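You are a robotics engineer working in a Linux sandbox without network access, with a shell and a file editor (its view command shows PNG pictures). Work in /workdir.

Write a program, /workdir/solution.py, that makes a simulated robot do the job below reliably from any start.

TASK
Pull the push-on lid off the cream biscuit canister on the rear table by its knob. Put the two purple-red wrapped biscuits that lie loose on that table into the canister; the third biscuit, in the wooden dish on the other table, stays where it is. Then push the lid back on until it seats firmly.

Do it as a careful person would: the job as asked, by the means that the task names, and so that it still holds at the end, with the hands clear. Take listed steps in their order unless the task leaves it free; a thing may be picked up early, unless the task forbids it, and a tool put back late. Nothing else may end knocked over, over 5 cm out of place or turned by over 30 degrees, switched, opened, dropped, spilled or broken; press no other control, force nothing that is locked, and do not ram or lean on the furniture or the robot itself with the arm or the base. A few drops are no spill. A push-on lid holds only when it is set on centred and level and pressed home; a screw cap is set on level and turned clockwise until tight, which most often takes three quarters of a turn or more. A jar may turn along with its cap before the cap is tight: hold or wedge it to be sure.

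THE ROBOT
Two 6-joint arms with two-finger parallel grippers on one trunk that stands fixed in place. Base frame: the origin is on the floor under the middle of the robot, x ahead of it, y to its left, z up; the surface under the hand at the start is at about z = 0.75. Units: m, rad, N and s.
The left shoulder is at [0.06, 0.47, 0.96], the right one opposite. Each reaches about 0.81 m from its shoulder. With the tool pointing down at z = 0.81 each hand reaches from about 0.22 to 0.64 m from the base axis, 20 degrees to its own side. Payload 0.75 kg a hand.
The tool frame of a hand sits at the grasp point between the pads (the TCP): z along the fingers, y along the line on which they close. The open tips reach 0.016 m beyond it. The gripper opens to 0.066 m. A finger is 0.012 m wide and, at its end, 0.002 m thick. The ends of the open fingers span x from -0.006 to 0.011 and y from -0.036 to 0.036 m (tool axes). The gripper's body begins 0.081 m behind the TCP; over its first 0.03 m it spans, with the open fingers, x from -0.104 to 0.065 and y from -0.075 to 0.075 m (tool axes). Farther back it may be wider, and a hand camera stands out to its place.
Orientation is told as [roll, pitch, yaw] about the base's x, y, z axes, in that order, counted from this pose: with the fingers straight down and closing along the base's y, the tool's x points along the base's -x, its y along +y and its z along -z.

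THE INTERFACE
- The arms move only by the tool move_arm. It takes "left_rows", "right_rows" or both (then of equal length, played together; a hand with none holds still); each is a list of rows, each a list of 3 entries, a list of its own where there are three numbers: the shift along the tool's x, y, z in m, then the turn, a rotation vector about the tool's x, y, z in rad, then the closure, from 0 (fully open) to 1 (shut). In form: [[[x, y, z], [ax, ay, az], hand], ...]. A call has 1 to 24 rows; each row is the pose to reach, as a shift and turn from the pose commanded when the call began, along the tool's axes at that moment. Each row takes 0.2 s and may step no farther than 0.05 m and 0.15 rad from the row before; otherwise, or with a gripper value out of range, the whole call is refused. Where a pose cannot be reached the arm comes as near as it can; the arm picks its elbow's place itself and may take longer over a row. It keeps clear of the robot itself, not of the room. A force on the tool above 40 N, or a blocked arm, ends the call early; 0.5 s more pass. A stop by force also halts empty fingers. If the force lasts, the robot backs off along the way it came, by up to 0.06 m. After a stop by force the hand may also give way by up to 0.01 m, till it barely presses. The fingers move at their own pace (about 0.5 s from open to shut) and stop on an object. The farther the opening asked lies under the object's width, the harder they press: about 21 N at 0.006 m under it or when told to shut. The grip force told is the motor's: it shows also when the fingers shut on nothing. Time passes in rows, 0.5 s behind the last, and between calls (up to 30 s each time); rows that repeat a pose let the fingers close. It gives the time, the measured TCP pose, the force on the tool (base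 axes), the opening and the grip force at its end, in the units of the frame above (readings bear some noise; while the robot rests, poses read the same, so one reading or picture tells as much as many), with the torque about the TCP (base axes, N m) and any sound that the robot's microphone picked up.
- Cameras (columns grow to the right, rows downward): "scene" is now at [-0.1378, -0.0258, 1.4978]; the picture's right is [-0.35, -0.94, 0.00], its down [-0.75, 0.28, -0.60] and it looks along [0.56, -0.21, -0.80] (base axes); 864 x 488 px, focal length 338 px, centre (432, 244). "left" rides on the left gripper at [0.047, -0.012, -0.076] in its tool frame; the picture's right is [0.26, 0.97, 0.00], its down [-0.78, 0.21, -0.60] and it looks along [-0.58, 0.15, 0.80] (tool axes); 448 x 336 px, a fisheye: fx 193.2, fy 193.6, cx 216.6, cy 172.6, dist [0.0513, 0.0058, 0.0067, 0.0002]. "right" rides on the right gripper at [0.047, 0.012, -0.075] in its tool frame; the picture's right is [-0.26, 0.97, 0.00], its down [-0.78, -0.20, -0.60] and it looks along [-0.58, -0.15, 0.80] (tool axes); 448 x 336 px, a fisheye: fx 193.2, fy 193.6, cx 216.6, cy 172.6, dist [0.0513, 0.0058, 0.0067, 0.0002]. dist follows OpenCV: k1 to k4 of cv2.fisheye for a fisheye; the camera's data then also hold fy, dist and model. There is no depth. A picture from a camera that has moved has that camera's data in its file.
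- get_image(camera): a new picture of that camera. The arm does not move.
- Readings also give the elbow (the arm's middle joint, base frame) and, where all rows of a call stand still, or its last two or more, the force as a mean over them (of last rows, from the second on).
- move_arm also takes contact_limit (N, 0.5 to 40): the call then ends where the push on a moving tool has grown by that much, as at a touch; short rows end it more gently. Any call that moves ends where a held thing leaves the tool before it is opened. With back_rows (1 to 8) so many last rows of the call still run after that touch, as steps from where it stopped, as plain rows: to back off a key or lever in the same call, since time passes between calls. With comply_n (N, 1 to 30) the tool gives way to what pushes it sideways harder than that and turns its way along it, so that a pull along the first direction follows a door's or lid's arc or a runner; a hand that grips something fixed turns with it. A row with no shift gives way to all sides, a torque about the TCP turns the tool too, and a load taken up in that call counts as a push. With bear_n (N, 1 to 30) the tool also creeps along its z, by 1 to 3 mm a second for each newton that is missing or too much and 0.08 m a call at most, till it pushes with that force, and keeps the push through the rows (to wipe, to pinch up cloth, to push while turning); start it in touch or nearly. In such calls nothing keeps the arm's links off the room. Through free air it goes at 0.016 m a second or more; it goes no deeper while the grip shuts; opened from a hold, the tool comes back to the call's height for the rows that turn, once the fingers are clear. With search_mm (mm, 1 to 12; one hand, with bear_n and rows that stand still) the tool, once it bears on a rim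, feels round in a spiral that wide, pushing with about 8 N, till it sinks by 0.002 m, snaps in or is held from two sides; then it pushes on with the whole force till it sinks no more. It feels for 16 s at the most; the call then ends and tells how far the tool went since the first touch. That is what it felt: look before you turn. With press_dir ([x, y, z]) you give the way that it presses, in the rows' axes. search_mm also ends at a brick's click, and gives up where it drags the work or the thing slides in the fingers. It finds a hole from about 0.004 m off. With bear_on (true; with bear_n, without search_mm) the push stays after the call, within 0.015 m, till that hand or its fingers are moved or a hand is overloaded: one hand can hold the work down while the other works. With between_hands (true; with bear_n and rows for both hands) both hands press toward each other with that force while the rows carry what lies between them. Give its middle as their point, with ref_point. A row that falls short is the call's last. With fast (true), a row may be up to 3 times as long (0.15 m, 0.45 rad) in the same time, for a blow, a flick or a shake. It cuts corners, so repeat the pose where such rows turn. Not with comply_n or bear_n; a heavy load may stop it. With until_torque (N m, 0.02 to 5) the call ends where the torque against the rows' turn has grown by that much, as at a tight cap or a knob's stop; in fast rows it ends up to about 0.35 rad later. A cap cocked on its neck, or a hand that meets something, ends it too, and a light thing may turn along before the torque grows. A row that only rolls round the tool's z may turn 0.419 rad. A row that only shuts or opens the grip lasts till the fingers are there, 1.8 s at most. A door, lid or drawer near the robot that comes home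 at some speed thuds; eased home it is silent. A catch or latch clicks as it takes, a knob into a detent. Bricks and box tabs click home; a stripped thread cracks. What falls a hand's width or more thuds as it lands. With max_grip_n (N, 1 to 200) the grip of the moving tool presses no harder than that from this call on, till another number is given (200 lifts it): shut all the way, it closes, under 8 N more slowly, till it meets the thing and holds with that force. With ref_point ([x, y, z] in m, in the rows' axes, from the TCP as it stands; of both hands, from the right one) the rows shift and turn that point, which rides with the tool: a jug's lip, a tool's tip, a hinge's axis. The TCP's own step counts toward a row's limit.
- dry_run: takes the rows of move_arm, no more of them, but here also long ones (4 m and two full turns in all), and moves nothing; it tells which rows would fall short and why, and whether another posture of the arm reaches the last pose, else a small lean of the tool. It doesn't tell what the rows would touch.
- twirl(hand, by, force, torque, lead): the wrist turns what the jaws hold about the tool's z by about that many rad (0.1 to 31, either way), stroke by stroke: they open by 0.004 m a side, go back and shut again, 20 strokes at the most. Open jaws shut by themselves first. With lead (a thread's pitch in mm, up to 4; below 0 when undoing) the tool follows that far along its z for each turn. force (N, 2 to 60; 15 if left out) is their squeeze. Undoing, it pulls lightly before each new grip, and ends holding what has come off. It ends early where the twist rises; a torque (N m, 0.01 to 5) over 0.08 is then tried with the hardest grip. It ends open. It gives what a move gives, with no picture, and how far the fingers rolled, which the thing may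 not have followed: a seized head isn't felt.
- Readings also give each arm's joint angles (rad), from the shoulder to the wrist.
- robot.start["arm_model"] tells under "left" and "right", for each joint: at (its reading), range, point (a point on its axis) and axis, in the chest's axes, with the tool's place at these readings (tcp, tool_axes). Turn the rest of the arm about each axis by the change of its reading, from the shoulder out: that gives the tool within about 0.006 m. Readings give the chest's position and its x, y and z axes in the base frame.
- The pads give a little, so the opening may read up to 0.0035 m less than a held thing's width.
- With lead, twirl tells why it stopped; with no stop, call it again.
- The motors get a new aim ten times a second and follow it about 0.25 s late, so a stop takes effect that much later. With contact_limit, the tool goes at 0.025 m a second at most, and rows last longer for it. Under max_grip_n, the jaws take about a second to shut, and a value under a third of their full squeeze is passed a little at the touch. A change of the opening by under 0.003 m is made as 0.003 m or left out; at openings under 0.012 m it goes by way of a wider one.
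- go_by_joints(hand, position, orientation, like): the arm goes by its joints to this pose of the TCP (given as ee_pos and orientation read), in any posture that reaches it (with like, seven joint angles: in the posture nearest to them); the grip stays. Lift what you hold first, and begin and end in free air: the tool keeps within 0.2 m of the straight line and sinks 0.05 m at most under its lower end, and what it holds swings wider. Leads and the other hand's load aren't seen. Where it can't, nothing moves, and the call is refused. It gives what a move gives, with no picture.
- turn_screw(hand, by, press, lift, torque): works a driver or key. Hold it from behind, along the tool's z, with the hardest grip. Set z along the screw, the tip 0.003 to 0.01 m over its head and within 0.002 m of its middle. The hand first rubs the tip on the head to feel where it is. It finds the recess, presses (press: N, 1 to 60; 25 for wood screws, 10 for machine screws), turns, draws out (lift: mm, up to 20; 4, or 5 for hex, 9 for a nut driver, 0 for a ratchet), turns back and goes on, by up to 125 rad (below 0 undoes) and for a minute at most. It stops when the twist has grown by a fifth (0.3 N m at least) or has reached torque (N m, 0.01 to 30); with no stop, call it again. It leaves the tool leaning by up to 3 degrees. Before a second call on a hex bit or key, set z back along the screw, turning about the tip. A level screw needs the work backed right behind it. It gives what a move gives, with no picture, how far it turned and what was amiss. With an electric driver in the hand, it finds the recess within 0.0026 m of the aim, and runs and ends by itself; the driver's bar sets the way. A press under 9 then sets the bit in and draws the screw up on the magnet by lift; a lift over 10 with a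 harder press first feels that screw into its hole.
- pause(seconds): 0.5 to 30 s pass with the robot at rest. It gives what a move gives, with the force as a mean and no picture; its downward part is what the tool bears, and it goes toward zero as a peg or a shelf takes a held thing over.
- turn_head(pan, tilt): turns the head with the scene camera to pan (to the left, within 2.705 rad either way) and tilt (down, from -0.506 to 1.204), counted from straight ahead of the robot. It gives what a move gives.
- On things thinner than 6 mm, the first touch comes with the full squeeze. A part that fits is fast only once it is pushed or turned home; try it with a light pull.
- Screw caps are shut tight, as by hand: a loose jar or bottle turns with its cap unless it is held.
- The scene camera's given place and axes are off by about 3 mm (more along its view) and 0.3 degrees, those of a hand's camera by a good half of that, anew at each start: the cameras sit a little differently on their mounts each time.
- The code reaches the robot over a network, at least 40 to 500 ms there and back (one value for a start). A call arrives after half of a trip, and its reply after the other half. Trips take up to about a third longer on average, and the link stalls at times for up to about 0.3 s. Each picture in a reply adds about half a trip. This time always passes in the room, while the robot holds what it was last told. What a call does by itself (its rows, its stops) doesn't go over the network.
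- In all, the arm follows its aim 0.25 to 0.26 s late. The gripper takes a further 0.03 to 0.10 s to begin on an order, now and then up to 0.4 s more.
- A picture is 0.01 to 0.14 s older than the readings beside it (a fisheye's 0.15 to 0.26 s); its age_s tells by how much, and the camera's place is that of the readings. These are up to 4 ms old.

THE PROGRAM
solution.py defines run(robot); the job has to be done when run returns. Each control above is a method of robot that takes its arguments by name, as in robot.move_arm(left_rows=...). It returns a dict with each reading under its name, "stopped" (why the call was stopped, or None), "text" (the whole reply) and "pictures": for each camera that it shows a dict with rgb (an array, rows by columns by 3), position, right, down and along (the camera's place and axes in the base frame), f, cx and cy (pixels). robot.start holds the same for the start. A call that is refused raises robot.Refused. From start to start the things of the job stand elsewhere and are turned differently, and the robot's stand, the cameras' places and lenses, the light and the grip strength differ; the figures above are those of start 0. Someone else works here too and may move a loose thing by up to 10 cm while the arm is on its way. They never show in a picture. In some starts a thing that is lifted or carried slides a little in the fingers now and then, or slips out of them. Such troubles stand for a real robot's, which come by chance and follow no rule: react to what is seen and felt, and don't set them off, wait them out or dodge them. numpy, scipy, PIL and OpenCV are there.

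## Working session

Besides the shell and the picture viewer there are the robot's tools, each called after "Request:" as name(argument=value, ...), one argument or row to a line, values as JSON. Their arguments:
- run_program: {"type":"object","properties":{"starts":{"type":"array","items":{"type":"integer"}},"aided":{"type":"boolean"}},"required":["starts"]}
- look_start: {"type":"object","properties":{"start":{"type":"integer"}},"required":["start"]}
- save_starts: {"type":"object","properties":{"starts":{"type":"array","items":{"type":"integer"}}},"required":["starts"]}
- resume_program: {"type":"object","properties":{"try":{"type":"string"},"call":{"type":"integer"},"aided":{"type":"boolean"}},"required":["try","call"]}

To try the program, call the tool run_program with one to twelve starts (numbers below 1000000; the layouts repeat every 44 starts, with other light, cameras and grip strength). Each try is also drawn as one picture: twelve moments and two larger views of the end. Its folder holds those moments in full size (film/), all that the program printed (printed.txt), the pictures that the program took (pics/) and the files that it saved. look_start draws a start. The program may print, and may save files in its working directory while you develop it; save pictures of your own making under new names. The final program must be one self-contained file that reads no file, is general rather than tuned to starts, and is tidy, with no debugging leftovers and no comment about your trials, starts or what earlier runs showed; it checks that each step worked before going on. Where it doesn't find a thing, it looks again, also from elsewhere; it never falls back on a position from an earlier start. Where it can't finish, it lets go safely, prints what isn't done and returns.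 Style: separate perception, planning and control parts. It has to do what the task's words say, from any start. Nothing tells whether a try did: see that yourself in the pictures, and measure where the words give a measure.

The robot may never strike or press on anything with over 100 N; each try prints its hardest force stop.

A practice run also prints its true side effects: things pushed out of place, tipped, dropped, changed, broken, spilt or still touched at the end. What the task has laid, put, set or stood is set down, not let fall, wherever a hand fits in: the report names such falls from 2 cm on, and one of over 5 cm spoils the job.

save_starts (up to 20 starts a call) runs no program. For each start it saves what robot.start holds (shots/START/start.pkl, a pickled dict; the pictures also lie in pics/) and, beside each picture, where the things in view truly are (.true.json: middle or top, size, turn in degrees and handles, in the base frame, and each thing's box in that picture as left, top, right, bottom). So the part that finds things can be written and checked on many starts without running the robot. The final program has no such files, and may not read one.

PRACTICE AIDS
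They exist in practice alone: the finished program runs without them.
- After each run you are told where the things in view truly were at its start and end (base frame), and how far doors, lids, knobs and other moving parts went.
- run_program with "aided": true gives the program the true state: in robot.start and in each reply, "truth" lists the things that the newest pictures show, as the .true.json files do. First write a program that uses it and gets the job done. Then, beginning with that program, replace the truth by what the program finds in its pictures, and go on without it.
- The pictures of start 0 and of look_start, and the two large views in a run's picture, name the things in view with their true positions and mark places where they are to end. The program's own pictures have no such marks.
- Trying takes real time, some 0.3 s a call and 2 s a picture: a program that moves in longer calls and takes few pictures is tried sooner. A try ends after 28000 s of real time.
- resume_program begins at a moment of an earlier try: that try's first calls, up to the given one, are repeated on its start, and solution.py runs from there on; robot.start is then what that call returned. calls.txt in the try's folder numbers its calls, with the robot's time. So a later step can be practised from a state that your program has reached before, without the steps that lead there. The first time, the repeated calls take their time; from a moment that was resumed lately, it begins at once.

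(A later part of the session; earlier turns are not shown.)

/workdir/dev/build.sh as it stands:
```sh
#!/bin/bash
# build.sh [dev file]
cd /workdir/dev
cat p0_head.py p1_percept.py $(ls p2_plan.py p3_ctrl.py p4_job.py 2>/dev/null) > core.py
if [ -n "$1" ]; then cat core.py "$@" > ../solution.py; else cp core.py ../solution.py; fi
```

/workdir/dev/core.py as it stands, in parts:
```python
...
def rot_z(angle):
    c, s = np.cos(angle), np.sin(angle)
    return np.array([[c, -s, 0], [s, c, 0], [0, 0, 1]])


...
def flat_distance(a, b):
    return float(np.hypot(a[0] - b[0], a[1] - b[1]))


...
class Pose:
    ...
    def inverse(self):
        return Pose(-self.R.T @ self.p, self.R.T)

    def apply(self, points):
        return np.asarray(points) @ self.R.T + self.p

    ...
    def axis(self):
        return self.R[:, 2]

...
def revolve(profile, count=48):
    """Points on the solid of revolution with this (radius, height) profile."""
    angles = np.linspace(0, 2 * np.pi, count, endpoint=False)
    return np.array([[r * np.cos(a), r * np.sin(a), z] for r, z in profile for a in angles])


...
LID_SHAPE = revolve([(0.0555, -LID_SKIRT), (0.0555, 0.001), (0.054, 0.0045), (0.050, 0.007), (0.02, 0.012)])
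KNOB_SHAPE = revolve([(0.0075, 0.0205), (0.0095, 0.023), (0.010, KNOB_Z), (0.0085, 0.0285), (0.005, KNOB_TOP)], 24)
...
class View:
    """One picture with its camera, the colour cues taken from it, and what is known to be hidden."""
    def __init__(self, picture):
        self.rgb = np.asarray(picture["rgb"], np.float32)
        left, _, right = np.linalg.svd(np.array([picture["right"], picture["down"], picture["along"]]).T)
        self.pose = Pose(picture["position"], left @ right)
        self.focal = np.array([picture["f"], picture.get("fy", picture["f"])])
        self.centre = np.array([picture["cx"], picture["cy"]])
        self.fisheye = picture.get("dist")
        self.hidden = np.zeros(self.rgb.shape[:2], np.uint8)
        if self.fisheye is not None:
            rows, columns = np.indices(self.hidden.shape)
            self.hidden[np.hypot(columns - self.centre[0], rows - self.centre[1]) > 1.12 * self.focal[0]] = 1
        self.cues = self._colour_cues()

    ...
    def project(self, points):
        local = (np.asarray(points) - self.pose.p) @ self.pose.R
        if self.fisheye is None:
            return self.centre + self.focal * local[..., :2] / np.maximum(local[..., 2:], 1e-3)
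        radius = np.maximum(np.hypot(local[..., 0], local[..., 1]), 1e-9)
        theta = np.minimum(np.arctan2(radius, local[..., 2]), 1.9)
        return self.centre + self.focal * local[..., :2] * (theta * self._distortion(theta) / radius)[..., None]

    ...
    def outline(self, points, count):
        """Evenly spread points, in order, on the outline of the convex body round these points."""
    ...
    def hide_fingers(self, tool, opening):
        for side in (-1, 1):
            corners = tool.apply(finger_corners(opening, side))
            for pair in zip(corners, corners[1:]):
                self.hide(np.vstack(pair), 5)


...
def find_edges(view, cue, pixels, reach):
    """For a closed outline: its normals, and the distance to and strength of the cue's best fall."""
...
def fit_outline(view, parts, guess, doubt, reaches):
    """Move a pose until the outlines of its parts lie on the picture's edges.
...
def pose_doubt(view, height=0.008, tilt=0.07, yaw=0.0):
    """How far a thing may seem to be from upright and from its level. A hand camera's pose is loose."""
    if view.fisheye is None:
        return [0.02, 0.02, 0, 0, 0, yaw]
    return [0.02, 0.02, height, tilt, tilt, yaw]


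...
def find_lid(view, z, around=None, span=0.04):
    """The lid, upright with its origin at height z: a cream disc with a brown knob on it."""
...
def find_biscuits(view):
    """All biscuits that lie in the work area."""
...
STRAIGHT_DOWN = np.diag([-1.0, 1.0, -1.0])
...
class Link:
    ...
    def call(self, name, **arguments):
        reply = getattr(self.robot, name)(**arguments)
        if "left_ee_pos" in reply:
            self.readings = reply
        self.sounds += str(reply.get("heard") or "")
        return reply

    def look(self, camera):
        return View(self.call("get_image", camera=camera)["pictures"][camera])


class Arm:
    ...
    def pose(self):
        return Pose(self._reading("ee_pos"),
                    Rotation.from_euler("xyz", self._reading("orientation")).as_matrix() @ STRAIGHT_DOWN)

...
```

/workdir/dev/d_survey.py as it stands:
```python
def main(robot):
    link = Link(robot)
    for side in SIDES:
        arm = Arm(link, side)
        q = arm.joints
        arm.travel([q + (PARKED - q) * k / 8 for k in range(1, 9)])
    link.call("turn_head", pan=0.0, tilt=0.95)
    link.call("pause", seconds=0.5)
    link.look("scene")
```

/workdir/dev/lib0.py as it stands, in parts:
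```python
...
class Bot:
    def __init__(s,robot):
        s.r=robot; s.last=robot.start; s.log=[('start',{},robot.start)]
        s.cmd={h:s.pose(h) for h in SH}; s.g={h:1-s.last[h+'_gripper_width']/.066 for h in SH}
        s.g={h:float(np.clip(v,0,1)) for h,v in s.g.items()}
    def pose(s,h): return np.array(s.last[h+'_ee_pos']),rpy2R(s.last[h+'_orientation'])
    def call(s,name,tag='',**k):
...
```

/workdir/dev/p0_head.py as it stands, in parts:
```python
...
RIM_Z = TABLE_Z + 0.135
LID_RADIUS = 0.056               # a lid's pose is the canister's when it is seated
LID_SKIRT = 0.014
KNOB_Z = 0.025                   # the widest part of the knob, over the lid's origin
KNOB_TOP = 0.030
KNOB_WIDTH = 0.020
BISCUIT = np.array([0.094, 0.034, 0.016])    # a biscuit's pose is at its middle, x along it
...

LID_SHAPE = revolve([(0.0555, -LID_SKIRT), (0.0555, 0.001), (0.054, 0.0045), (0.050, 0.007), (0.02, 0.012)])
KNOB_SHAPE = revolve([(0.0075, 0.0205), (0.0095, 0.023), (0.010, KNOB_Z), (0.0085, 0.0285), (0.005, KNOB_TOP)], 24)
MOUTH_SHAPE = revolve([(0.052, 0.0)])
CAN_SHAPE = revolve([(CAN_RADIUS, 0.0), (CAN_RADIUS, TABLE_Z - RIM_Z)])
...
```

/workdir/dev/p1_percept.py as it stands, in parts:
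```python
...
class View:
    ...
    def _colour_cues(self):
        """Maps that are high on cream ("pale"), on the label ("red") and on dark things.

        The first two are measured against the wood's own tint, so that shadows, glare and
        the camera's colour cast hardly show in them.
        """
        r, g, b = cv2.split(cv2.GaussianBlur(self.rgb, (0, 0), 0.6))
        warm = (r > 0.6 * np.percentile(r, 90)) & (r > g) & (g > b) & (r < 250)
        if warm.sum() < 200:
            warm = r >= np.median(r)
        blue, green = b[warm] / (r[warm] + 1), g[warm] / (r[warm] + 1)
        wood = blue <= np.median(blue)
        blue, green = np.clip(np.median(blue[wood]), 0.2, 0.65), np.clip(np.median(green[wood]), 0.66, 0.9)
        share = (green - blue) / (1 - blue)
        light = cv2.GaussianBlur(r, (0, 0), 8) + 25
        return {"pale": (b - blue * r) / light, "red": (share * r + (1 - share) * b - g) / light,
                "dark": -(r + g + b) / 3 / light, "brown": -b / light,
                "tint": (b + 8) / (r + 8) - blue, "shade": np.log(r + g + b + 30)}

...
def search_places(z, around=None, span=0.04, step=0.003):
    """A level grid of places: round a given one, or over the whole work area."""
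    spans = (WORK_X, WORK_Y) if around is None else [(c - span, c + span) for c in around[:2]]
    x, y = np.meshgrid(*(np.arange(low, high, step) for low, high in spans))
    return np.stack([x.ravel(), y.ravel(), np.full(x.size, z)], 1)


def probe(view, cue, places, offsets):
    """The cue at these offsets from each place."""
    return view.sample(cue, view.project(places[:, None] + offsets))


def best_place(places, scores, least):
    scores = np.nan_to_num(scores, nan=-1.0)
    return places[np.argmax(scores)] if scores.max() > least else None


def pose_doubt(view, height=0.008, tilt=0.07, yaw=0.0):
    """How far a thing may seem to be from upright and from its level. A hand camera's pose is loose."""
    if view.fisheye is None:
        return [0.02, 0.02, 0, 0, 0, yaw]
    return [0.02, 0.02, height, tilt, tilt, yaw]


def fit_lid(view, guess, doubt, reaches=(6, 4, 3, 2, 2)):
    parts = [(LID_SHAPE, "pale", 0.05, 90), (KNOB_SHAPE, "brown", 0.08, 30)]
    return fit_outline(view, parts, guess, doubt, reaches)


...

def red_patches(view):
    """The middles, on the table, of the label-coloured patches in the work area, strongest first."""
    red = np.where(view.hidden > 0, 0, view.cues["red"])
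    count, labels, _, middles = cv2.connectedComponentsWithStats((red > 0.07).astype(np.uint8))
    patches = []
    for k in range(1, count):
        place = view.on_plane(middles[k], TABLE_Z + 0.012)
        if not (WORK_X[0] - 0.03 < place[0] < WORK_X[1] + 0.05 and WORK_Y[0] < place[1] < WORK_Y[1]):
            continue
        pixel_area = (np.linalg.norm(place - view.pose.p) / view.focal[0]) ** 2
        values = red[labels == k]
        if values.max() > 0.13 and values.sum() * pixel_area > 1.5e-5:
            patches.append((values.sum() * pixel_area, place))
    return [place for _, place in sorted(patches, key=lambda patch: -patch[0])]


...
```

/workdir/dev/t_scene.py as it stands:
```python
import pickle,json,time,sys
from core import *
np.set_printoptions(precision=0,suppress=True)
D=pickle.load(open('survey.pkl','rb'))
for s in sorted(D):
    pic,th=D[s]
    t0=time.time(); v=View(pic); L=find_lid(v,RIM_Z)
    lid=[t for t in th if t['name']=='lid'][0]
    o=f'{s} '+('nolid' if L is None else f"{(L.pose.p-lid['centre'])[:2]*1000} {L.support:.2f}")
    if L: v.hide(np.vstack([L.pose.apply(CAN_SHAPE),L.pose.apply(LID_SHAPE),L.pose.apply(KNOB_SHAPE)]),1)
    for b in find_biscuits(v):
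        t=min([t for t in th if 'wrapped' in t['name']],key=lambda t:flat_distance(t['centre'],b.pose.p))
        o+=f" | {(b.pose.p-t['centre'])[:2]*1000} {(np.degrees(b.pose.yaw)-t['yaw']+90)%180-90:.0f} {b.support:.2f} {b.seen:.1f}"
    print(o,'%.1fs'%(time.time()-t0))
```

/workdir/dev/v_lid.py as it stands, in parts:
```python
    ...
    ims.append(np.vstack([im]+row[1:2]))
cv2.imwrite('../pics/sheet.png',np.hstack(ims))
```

View /workdir/pics/sheet.png

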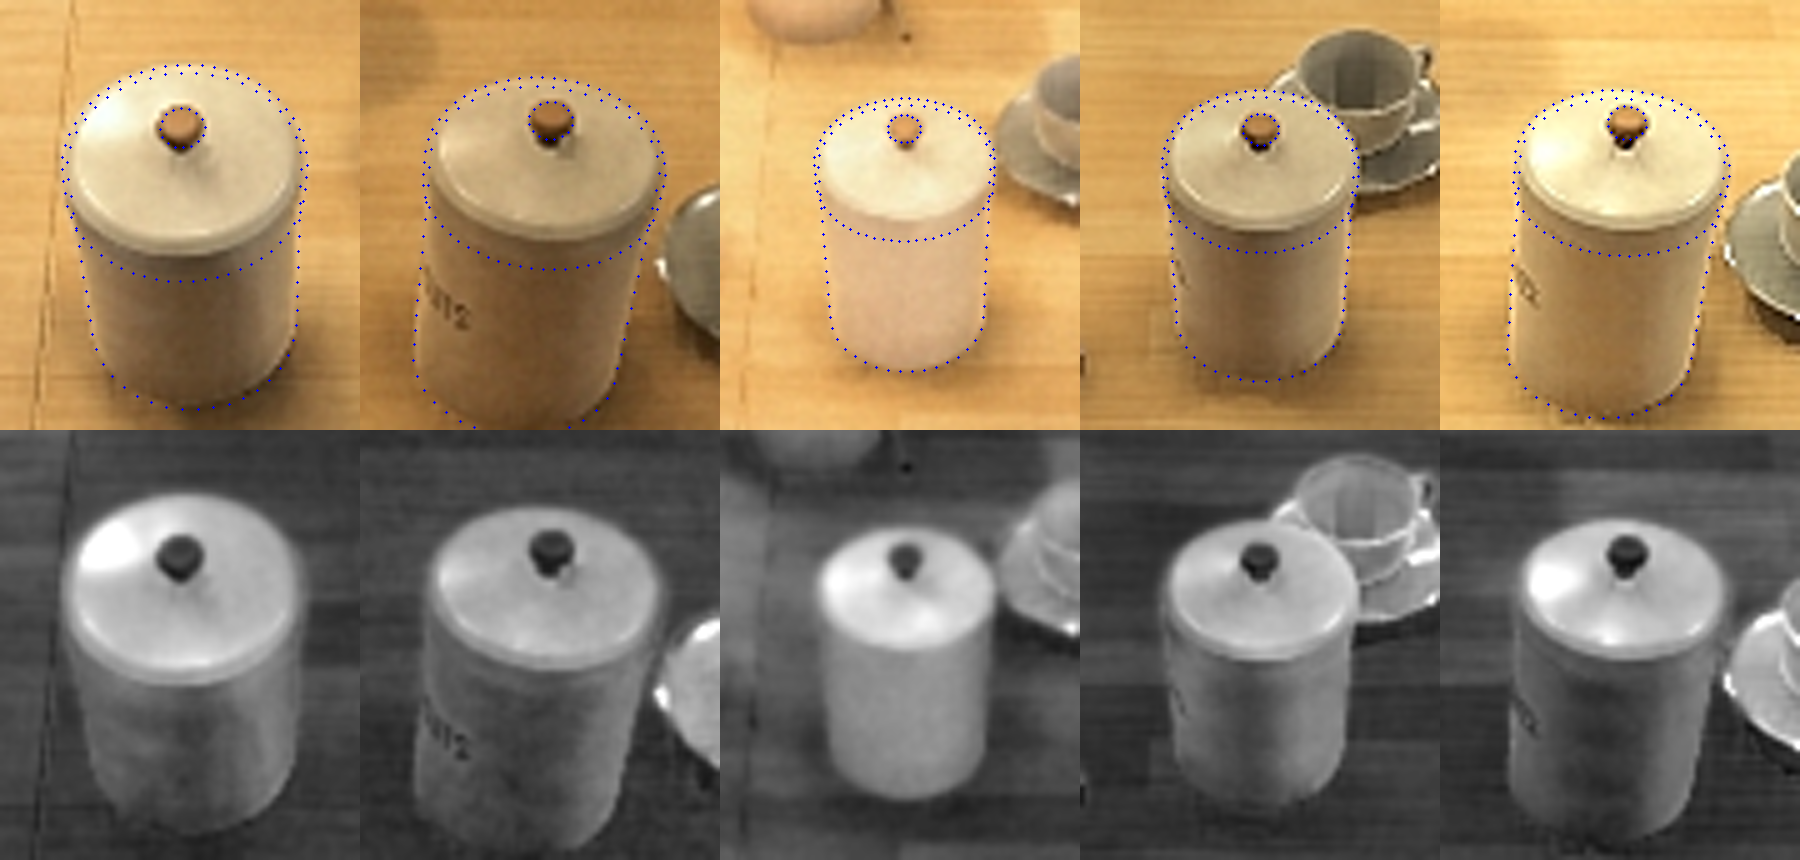

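```bash
cd /workdir/dev
cat > v_hand.py <<'E'
import pickle,sys
from core import *
def load(run,i):
    log=pickle.load(open(f'../runs/{run}/log.pkl','rb'))
    c,p=list(log[i][2]['pictures'].items())[0]
    r=[l[2] for l in log[:i] if 'left_ee_pos' in l[2]][-1]
    tool=Pose(r[c+'_ee_pos'],Rotation.from_euler('xyz',r[c+'_orientation']).as_matrix()@STRAIGHT_DOWN) if c!='scene' else None
    return p,tool,r.get(c+'_gripper_width'),r
if __name__=='__main__':
    ims=[]
    for a in sys.argv[2:]:
        run,ids=a.split(':')
        for i in map(int,ids.split(',')):
            p,tool,w,r=load(run,i); v=View(p)
            im=p['rgb'][:,:,::-1].copy(); cv2.putText(im,f'{run[:3]}:{i}',(5,20),0,.6,(0,255,0),2)
            cue=cv2.cvtColor(np.clip(v.cues[sys.argv[1]]*400+60,0,255).astype(np.uint8),cv2.COLOR_GRAY2BGR)
            ims.append(np.vstack([im,cue]))
    while len(ims)%4: ims.append(ims[0]*0)
    cv2.imwrite('../pics/sheet.png',np.vstack([np.hstack(ims[i:i+4]) for i in range(0,len(ims),4)]))
E
python v_hand.py pale 004_start0:3,5,7,13 005_start0:24,27 011_start0:4,6
```

```text
(no output)
```

View /workdir/pics/sheet.png

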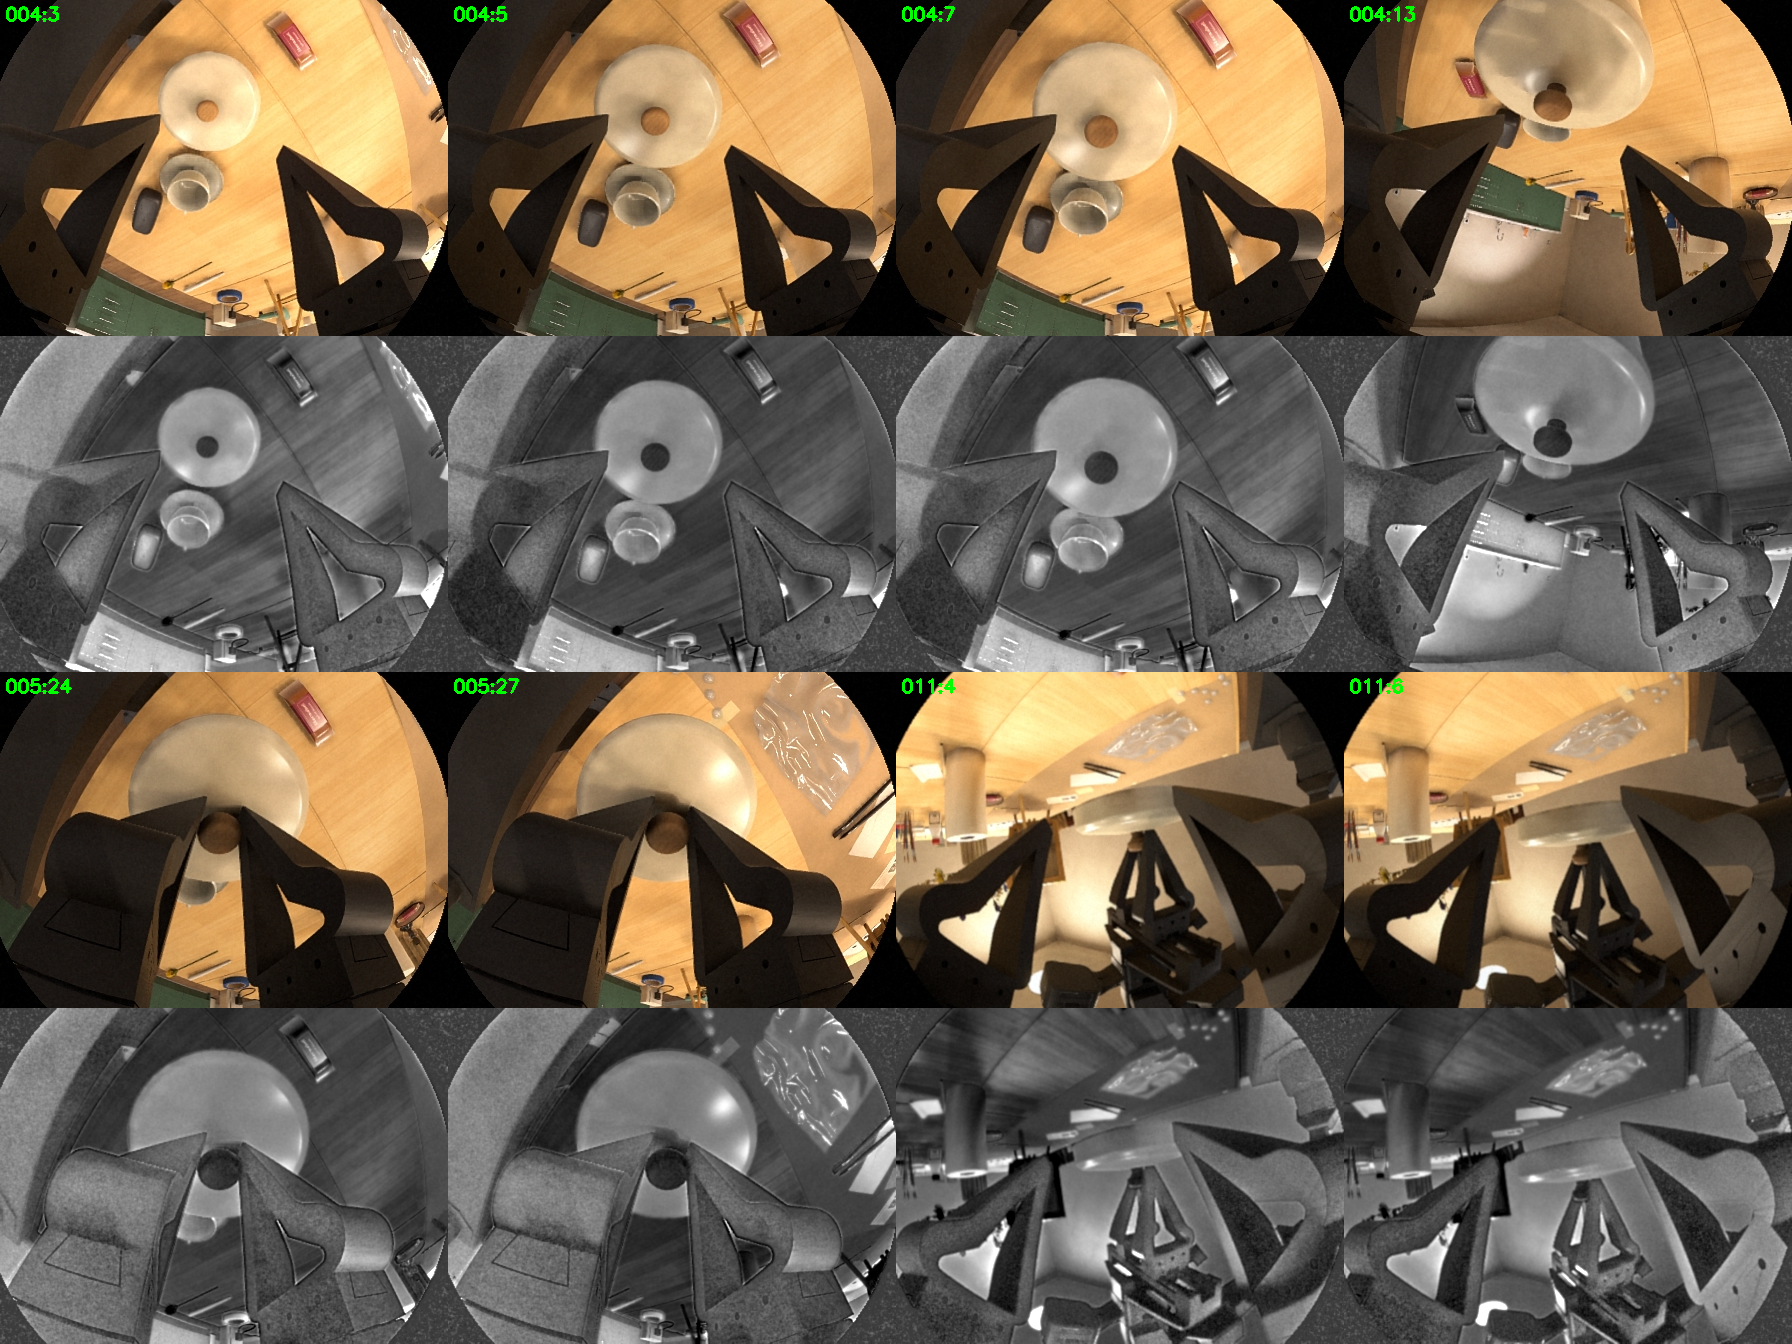

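```bash
cd /workdir/dev
cat > v_fit.py <<'E'
import sys
from v_hand import *
import core
np.set_printoptions(precision=4,suppress=True)
ims=[]
for run,i,box in (('004_start0',13,(120,0,330,140)),('005_start0',24,(110,30,320,220)),('004_start0',7,(110,30,320,220)),('011_start0',6,(150,100,360,220))):
    p,tool,w,r=load(run,i); v=View(p); v.hide_fingers(tool,w)
    lid=[t for t in r['truth'] if t['name']=='lid'][0]
    k=4; im=cv2.resize(p['rgb'][box[1]:box[3],box[0]:box[2],::-1],None,fx=k,fy=k,interpolation=cv2.INTER_CUBIC)
    if run!='011_start0':
        L=find_lid(v,lid['centre'][2]-.008,lid['centre'])
        print(run,i,L and (L.pose.p,np.degrees(L.pose.axis[:2]),L.support,L.seen,(tool.inverse()@L.pose).p),lid['centre'])
        if L:
          for sh,n in((LID_SHAPE,90),(KNOB_SHAPE,24)):
            for u in v.project(v.outline(L.pose.apply(sh),n)): cv2.circle(im,(int((u[0]-box[0]+.5)*k),int((u[1]-box[1]+.5)*k)),1,(255,0,0),-1)
        cs,_=cv2.findContours(cv2.resize(v.hidden[box[1]:box[3],box[0]:box[2]],None,fx=k,fy=k),cv2.RETR_LIST,cv2.CHAIN_APPROX_NONE); cv2.drawContours(im,cs,-1,(0,255,0),1)
    ims.append(cv2.copyMakeBorder(im,0,760-im.shape[0],0,0,cv2.BORDER_CONSTANT))
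cv2.imwrite('../pics/sheet.png',np.vstack([np.hstack(ims[:2]),np.hstack(ims[2:])]))
E
python v_fit.py
```

```text
004_start0 13 (array([0.3294, 0.029 , 0.8944]), array([-1.8599,  1.876 ]), np.float64(0.7835051546391752), np.float64(0.8083333333333333), array([ 0.0301, -0.0079,  0.0505])) [0.333, 0.039, 0.893]
005_start0 24 (array([0.3313, 0.0327, 0.9382]), array([-0.3529, -0.7184]), np.float64(0.8857142857142857), np.float64(0.5833333333333334), array([-0.004 ,  0.0018,  0.0287])) [0.333, 0.041, 0.946]
004_start0 7 (array([0.3332, 0.0293, 0.88  ]), array([-1.8771, -0.4353]), np.float64(0.822429906542056), np.float64(0.8916666666666667), array([-0.0054, -0.0065,  0.0632])) [0.333, 0.039, 0.893]
```

View /workdir/pics/sheet.png

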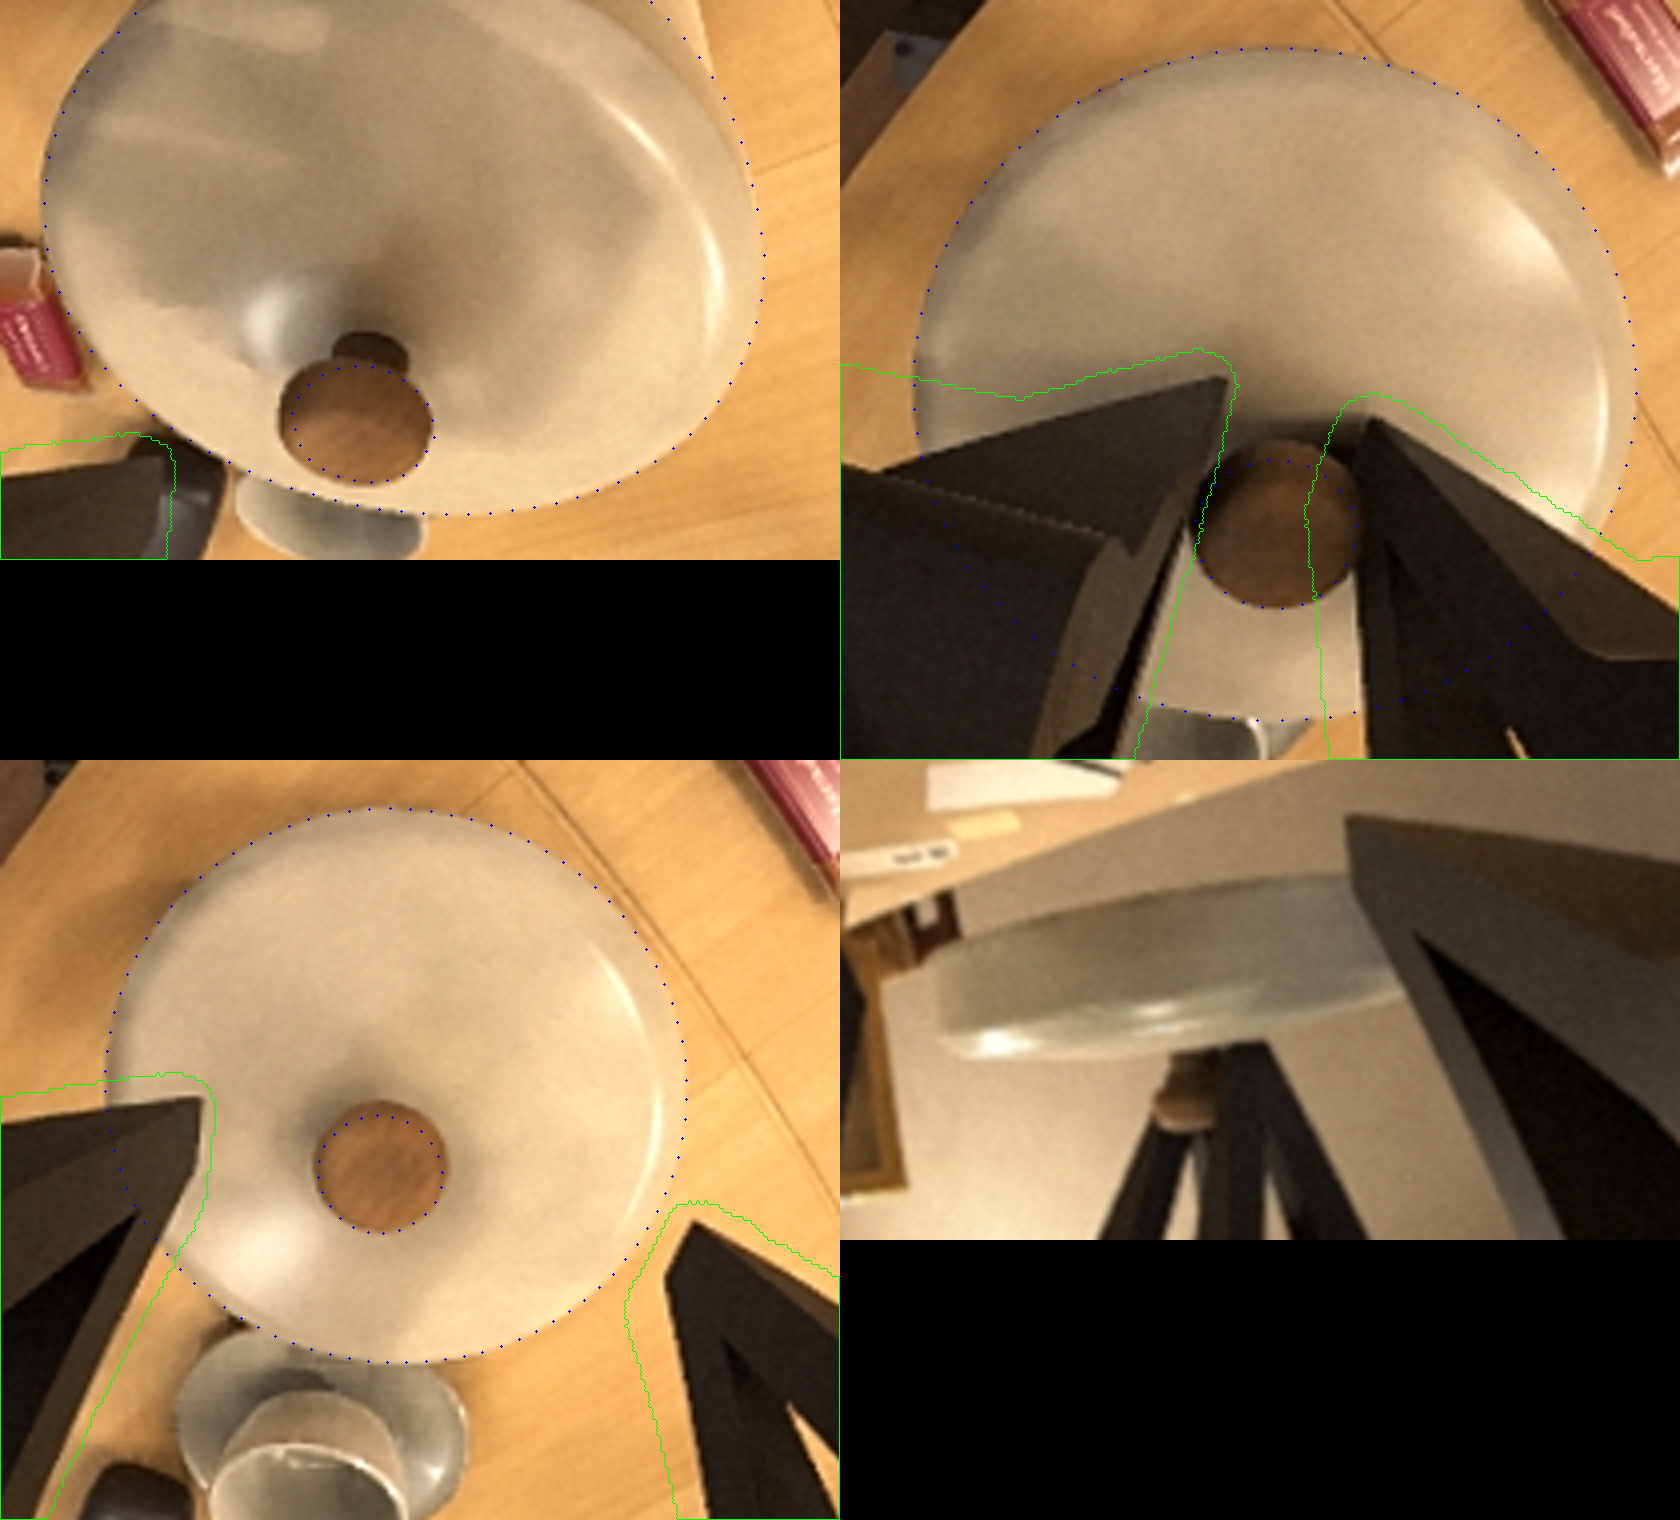

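```bash
cd /workdir/dev
cat > cal_lid.py <<'E'
from v_hand import *
import core
from scipy.optimize import minimize
np.set_printoptions(precision=4,suppress=True)
V=[]
for run,ids in (('004_start0',(3,5,7,10,13)),('005_start0',(5,7,9,24,27))):
    for i in ids:
        p,tool,w,r=load(run,i); v=View(p); v.hide_fingers(tool,w)
        lid=[t for t in r['truth'] if t['name']=='lid'][0]
        L=find_lid(v,lid['centre'][2]-.008,lid['centre'])
        if L is None: print('none',run,i); continue
        V.append((v,L.pose,tool,lid))
def shapes(x):
    kr,kz,kh,sz,sr=x
    a=np.linspace(-1.2,1.45,7)
    return revolve([(0.056,-0.014),(0.056,sz),(0.056-sr*.3,sz+sr*.7),(0.056-sr,sz+sr),(0.01,0.013)],96), revolve(list(zip(kr*np.cos(a),kz+kh*np.sin(a))),48)
def cost(x,show=False):
    A,B=shapes(x*1e-3); c=0
    for v,P,tool,lid in V:
        parts=[(A,'pale',.05,90),(B,'brown',.08,30)]
        S=fit_outline(v,parts,P,pose_doubt(v),(4,3,2,2)); cc=[]
        for sh,cue,le,n in parts:
            nn,g,st,vis=find_edges(v,cue,v.project(v.outline(S.pose.apply(sh),n)),3)
            ok=st>le; cc.append(np.mean(np.minimum(g[ok]**2,1)))
        c+=sum(cc)
        if show: print(S.pose.p-lid['centre']+[0,0,.008],np.degrees(S.pose.axis[:2]).round(1),round(S.support,2),np.sqrt(cc).round(2),(tool.inverse()@S.pose).p)
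    return c/len(V)
x0=np.array([11,25,4.8,0,6.])
print(cost(x0,True))
r=minimize(cost,x0,method='Nelder-Mead',options=dict(maxfev=150,initial_simplex=np.vstack([x0,x0+np.diag([.5,2,1,2,2])])))
print(r.x,cost(r.x,True))
E
python cal_lid.py
```

```text
none 004_start0 10
[ 0.0039 -0.0133 -0.0044] [-3.6  1.6] 0.96 [0.34 0.18] [-0.0144 -0.0059  0.1308]
[ 0.0012 -0.0095 -0.0075] [-3.5  1.2] 0.95 [0.38 0.3 ] [-0.0066 -0.0057  0.0863]
[ 0.0004 -0.0099 -0.0064] [-3.1  0.6] 0.98 [0.25 0.54] [-0.0056 -0.0064  0.0645]
[-0.0044 -0.0102  0.0092] [-3.2  1.8] 0.77 [0.44 0.69] [ 0.0305 -0.0087  0.0506]
[-0.0003 -0.0087 -0.0067] [-3.6  1. ] 0.98 [0.29 0.48] [-0.0047 -0.0066  0.0637]
[-0.0013 -0.0094 -0.0011] [-2.4  0.2] 0.87 [0.4  0.52] [-0.0044 -0.0025  0.0316]
[-0.0017 -0.0091 -0.0003] [-1.2  1.1] 0.86 [0.34 0.38] [-0.0042  0.0019  0.0295]
[-0.0013 -0.0084 -0.0003] [-0.3 -0.1] 0.89 [0.33 0.49] [-0.0043  0.0021  0.0293]
[ 0.0024 -0.0039 -0.0007] [0.  0.6] 0.89 [0.49 0.5 ] [-0.0038  0.0024  0.0297]
0.3606218389776912
[ 0.004  -0.0134 -0.0049] [-3.3  1.1] 0.96 [0.33 0.16] [-0.0146 -0.0059  0.1313]
[ 0.0013 -0.0096 -0.0078] [-3.1  0.8] 0.95 [0.33 0.22] [-0.0068 -0.0057  0.0866]
[ 0.0005 -0.01   -0.0066] [-3.   0.6] 0.97 [0.21 0.29] [-0.0057 -0.0064  0.0648]
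[-0.0038 -0.0109  0.0094] [-3.   1.5] 0.76 [0.54 0.7 ] [ 0.0297 -0.0085  0.051 ]
[-0.0002 -0.0089 -0.0066] [-3.1  0.7] 0.98 [0.33 0.37] [-0.0049 -0.0067  0.0636]
[-0.0012 -0.0095 -0.0011] [-2.3  0.4] 0.9 [0.31 0.54] [-0.0045 -0.0025  0.0316]
[-0.0017 -0.0093 -0.0004] [-1.1  1.2] 0.88 [0.33 0.36] [-0.0044  0.0018  0.0295]
[-0.0013 -0.0086 -0.0004] [-0.3 -0. ] 0.88 [0.29 0.36] [-0.0045  0.0021  0.0293]
[ 0.0023 -0.0041 -0.0007] [0.  0.6] 0.96 [0.39 0.4 ] [-0.004   0.0023  0.0297]
[11.1711 24.1923  5.9435  0.8163  3.4352] 0.2894243385973152
```

```bash
cd /workdir/dev
python - <<'E'
import re
s=open('p0_head.py').read()
a=s.index('LID_SHAPE = '); b=s.index('MOUTH_SHAPE')
s=s[:a]+'''LID_TOP = revolve([(LID_RADIUS, 0.001), (0.055, 0.0032), (0.0526, 0.0043), (0.010, 0.013)], 72)
LID_SHAPE = np.vstack([LID_TOP, revolve([(LID_RADIUS, -LID_SKIRT)], 72)])
KNOB_SHAPE = revolve([(KNOB_RADIUS * np.cos(a), KNOB_Z + 0.006 * np.sin(a)) for a in np.linspace(-1.2, 1.45, 7)], 32)
'''+s[b:]
s=s.replace('KNOB_Z = 0.025 ','KNOB_Z = 0.024 ').replace('KNOB_WIDTH = 0.020','KNOB_RADIUS = 0.011')
open('p0_head.py','w').write(s)
s=open('p1_percept.py').read()
s=s.replace("light = cv2.GaussianBlur(r, (0, 0), 8) + 25","light = np.maximum(cv2.GaussianBlur(r, (0, 0), 8), 0.7 * np.median(r[warm])) + 25")
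a=s.index('def best_place'); b=s.index('def pose_doubt')
s=s[:a]+'''def best_places(places, scores, least, count=4):
    """The places that score highest, well apart from each other."""
    scores, best = np.nan_to_num(scores, nan=-1.0), []
    while len(best) < count and scores.max() > least:
        best.append(places[np.argmax(scores)])
        scores[np.linalg.norm(places - best[-1], axis=1) < 0.02] = -1
    return best


def ring_contrast(view, cue, places, inner, outer, cap):
    """By how much the cue is higher on the inner ring round each place than on the outer one."""
    contrast = probe(view, cue, places, revolve([inner], 24)) - probe(view, cue, places, revolve([outer], 24))
    return np.nansum(np.clip(contrast / cap, -0.5, 1), 1) / (np.isfinite(contrast).sum(1) + 3)


'''+s[b:]
a=s.index('def fit_lid'); b=s.index('def red_patches')
s=s[:a]+'''def search_reaches(view):
    return (3, 2, 2) if view.fisheye is None else (10, 8, 6, 4, 3, 2, 2)


def best_sighting(sightings, least):
    return max((s for s in sightings if s.support > least and s.seen > 0.25), key=lambda s: s.support, default=None)


def fit_lid(view, guess, doubt, reaches):
    """Fit the cream top and the brown knob. From the side, the skirt does not show against the wall."""
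    top = LID_TOP if view.fisheye is None else LID_SHAPE
    return fit_outline(view, [(top, "pale", 0.04, 90), (KNOB_SHAPE, "brown", 0.06, 40)], guess, doubt, reaches)


def find_lid(view, z, around=None, span=0.04):
    """The lid, upright with its origin at height z."""
    places = search_places(z, around, span)
    disc = ring_contrast(view, "pale", places, (0.046, 0.006), (0.066, 0.0), 0.12)
    knob = ring_contrast(view, "brown", places, (0.004, KNOB_TOP), (0.018, KNOB_Z), 0.15)
    scores = np.clip(disc, 0, None) * np.clip(knob + 0.1, 0, None)
    return best_sighting([fit_lid(view, Pose(place), pose_doubt(view), search_reaches(view))
                          for place in best_places(places, scores, 0.15)], 0.6)


def find_mouth(view, around=None, span=0.04):
    """The open canister: a dark disc at the rim's height."""
    places = search_places(RIM_Z, around, span)
    scores = -ring_contrast(view, "shade", places, (0.044, 0.0), (0.060, 0.0), 1.0)
    return best_sighting([fit_outline(view, [(MOUTH_SHAPE, "dark", 0.10, 120)], Pose(place),
                                      pose_doubt(view, tilt=0.05), search_reaches(view))
                          for place in best_places(places, scores, 0.2)], 0.6)


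'''+s[b:]
open('p1_percept.py','w').write(s)
E
./build.sh dwrap.py d_survey.py; python t_scene.py | cut -d'|' -f1 | paste - - - -
python v_hand.py red 007_start0:3,5,7,10,14,16 011_start0:9,11
```

```text
0 [-2. -3.] 0.83 	1 [-4.  1.] 0.82 	2 [-4.  2.] 0.72 	3 [9. 1.] 0.86 
4 [-2.  3.] 0.77 	5 [14.  2.] 0.88 	6 [-2.  3.] 0.75 	7 [6. 0.] 0.84 
8 [6. 2.] 0.81 	9 [-1.  5.] 0.74 	10 [4. 6.] 0.75 	11 [-4. -5.] 0.76 
12 [ 6. -1.] 0.73 	13 [-5.  1.] 0.68 	14 [8. 1.] 0.87 	15 [0. 5.] 0.81 
16 [6. 1.] 0.82 	17 [1. 5.] 0.90 	18 [-1. -2.] 0.70 	19 [9. 2.] 0.68 
20 [-4.  7.] 0.84 	21 [-2.  2.] 0.79 	22 [3. 3.] 0.81 	23 [6. 5.] 0.82 
24 [3. 2.] 0.70 	25 [12.  1.] 0.88 	26 [-2.  1.] 0.76 	27 [2. 9.] 0.91 
28 [11.  8.] 0.82 	29 [1. 3.] 0.68 	30 [-2.  2.] 0.77 	31 [11.  1.] 0.84 
```

View /workdir/pics/sheet.png

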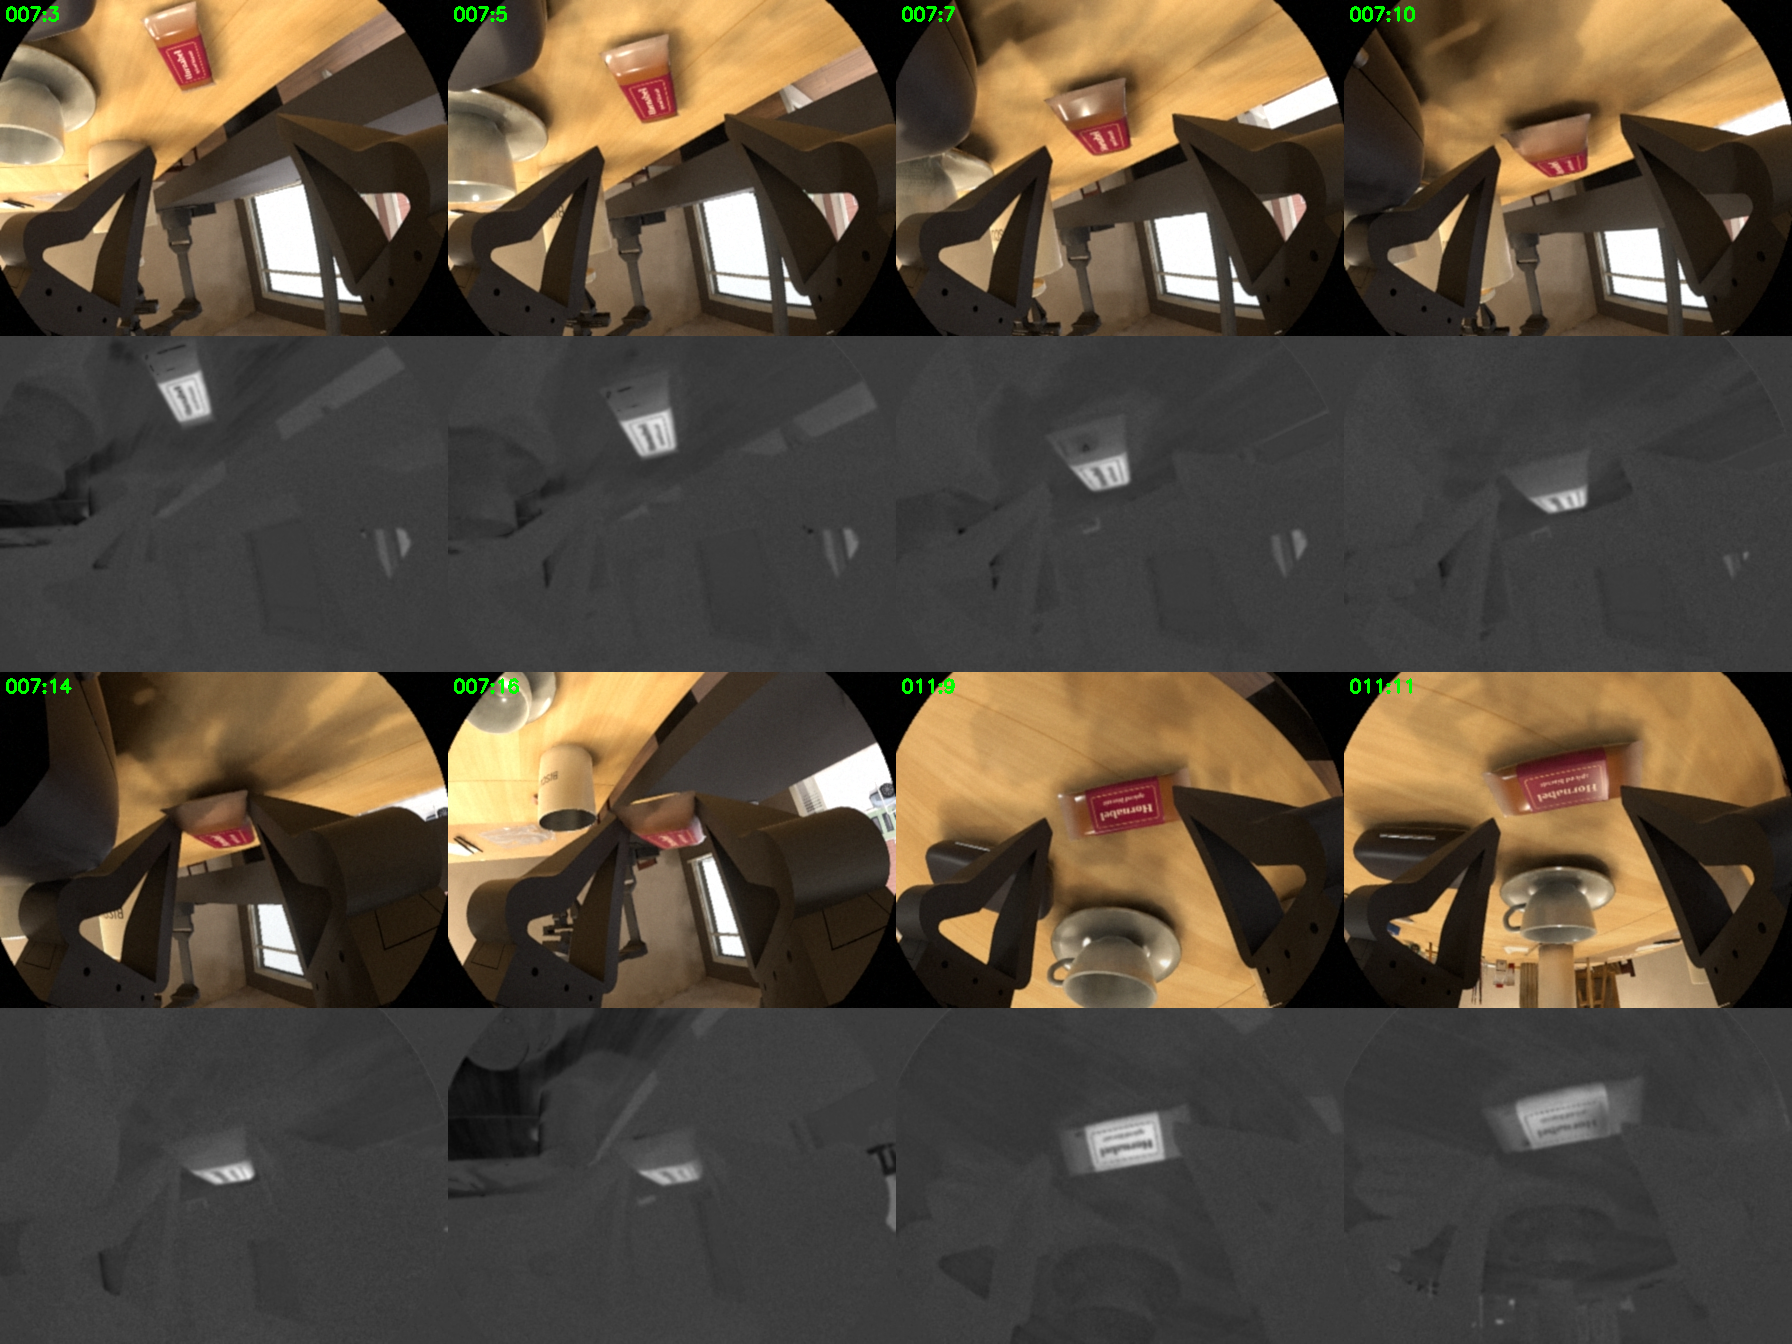

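```bash
cd /workdir/dev
sed -i 's/self.centre = np.array(\[picture\["cx"\], picture\["cy"\]\])/self.centre = np.array([picture["cx"], picture["cy"]]) - 0.5/' p1_percept.py; ./build.sh dwrap.py d_survey.py
cat > cal_bis.py <<'E'
from v_hand import *
import core
from scipy.optimize import minimize
np.set_printoptions(precision=4,suppress=True)
V=[]
for run,ids in (('007_start0',(3,5,7)),('011_start0',(9,11)),('004_start0',(3,5,13)),('005_start0',(24,))):
    for i in ids:
        p,tool,w,r=load(run,i); v=View(p); v.hide_fingers(tool,w)
        for b in find_biscuits(v):
            t=min([t for t in r['truth'] if 'wrapped' in t['name']],key=lambda t:flat_distance(t['centre'],b.pose.p))
            if b.seen>.6: V.append((v,b.pose,t,f'{run[:3]}:{i}'))
D=pickle.load(open('survey.pkl','rb'))
for s in (1,7,18,20,31):
    v=View(D[s][0])
    for b in find_biscuits(v):
        t=min([t for t in D[s][1] if 'wrapped' in t['name']],key=lambda t:flat_distance(t['centre'],b.pose.p)); V.append((v,b.pose,t,f's{s}'))
def shape(x):
    l,w1,z1,w2,z2=x
    return np.array([[sx*l,sy*y,z] for sx in(-1,1) for sy in(-1,1) for y,z in((w1,z1),(w2,z2),(0,.008))])
def cost(x,show=False):
    A=shape(x*1e-3); c=0
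    for v,P,t,n in V:
        S=fit_outline(v,[(A,'red',.05,80)],Pose([*P.p[:2],.758],rot_z(P.yaw)),pose_doubt(v,tilt=.05,yaw=.3),(6,4,3,2,2))
        nn,g,st,vis=find_edges(v,'red',v.project(v.outline(S.pose.apply(A),80)),3)
        ok=st>.05; cc=np.mean(np.minimum(g[ok]**2,2)); c+=cc
        if show: print(n,((S.pose.p-t['centre'])*1000).round(1),round((np.degrees(S.pose.yaw)-t['yaw']+90)%180-90,1),np.degrees(S.pose.axis[:2]).round(1),round(S.support,2),np.sqrt(cc).round(2))
    return c/len(V)
x0=np.array([25,13,7,16,0.])
f=lambda y:cost(np.r_[y[0],y[1],y[2],16.5,y[3]])
y0=x0[[0,1,2,4]]
r=minimize(f,y0,method='Nelder-Mead',options=dict(maxfev=120,initial_simplex=np.vstack([y0,y0+np.diag([1.5,1.5,-1.5,2])])))
y=r.x; print(y,cost(np.r_[y[0],y[1],y[2],16.5,y[3]],True))
E
python cal_bis.py
```

```text
007:3 [11.4  7.3 -3.5] -3.4 [-3.4  1.3] 1.0 0.24
007:5 [ 7.7  4.2 -1.6] -3.6 [-3.8  1.7] 1.0 0.29
007:7 [ 3.9  6.9 -2.4] -3.2 [-3.4  2.3] 0.95 0.46
011:9 [-4.2  5.8  2.8] -2.0 [-0.5  0.4] 1.0 0.28
011:11 [-6.   0.  11.6] -1.8 [ 0.8 -2.2] 0.9 0.53
004:3 [ 12.  -18.9  10.2] -0.7 [-0.7 -0.2] 0.98 0.27
004:5 [  6.4 -15.4   6. ] 0.8 [-0.8 -0.1] 0.86 0.28
004:13 [ -0.6 -20.3  10.2] -2.1 [1.4 2. ] 0.95 0.49
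005:24 [  7.  -15.5   9.6] 0.2 [-0.4 -0.6] 0.84 0.34
s1 [-5.2 -1.   0. ] 1.6 [0. 0.] 1.0 0.4
s1 [-3.9  1.5  0. ] 0.9 [0. 0.] 1.0 0.19
s7 [ 3.4 -4.1  0. ] 0.3 [0. 0.] 1.0 0.19
s7 [ 2.9 -1.5  0. ] -0.8 [0. 0.] 1.0 0.19
s18 [ 1.1 -5.   0. ] -0.2 [0. 0.] 1.0 0.17
s18 [ 0.3 -5.5  0. ] 0.0 [0. 0.] 1.0 0.24
s20 [-2.5  5.8  0. ] -0.0 [0. 0.] 0.99 0.38
s20 [-1.7  5.9  0. ] 0.4 [0. 0.] 0.96 0.43
s31 [ 8.4 -3.6  0. ] -0.5 [0. 0.] 1.0 0.27
s31 [6.4 0.7 0. ] 0.6 [0. 0.] 1.0 0.28
[23.4759 14.748   7.3097  1.3993] 0.10868704697519703
```

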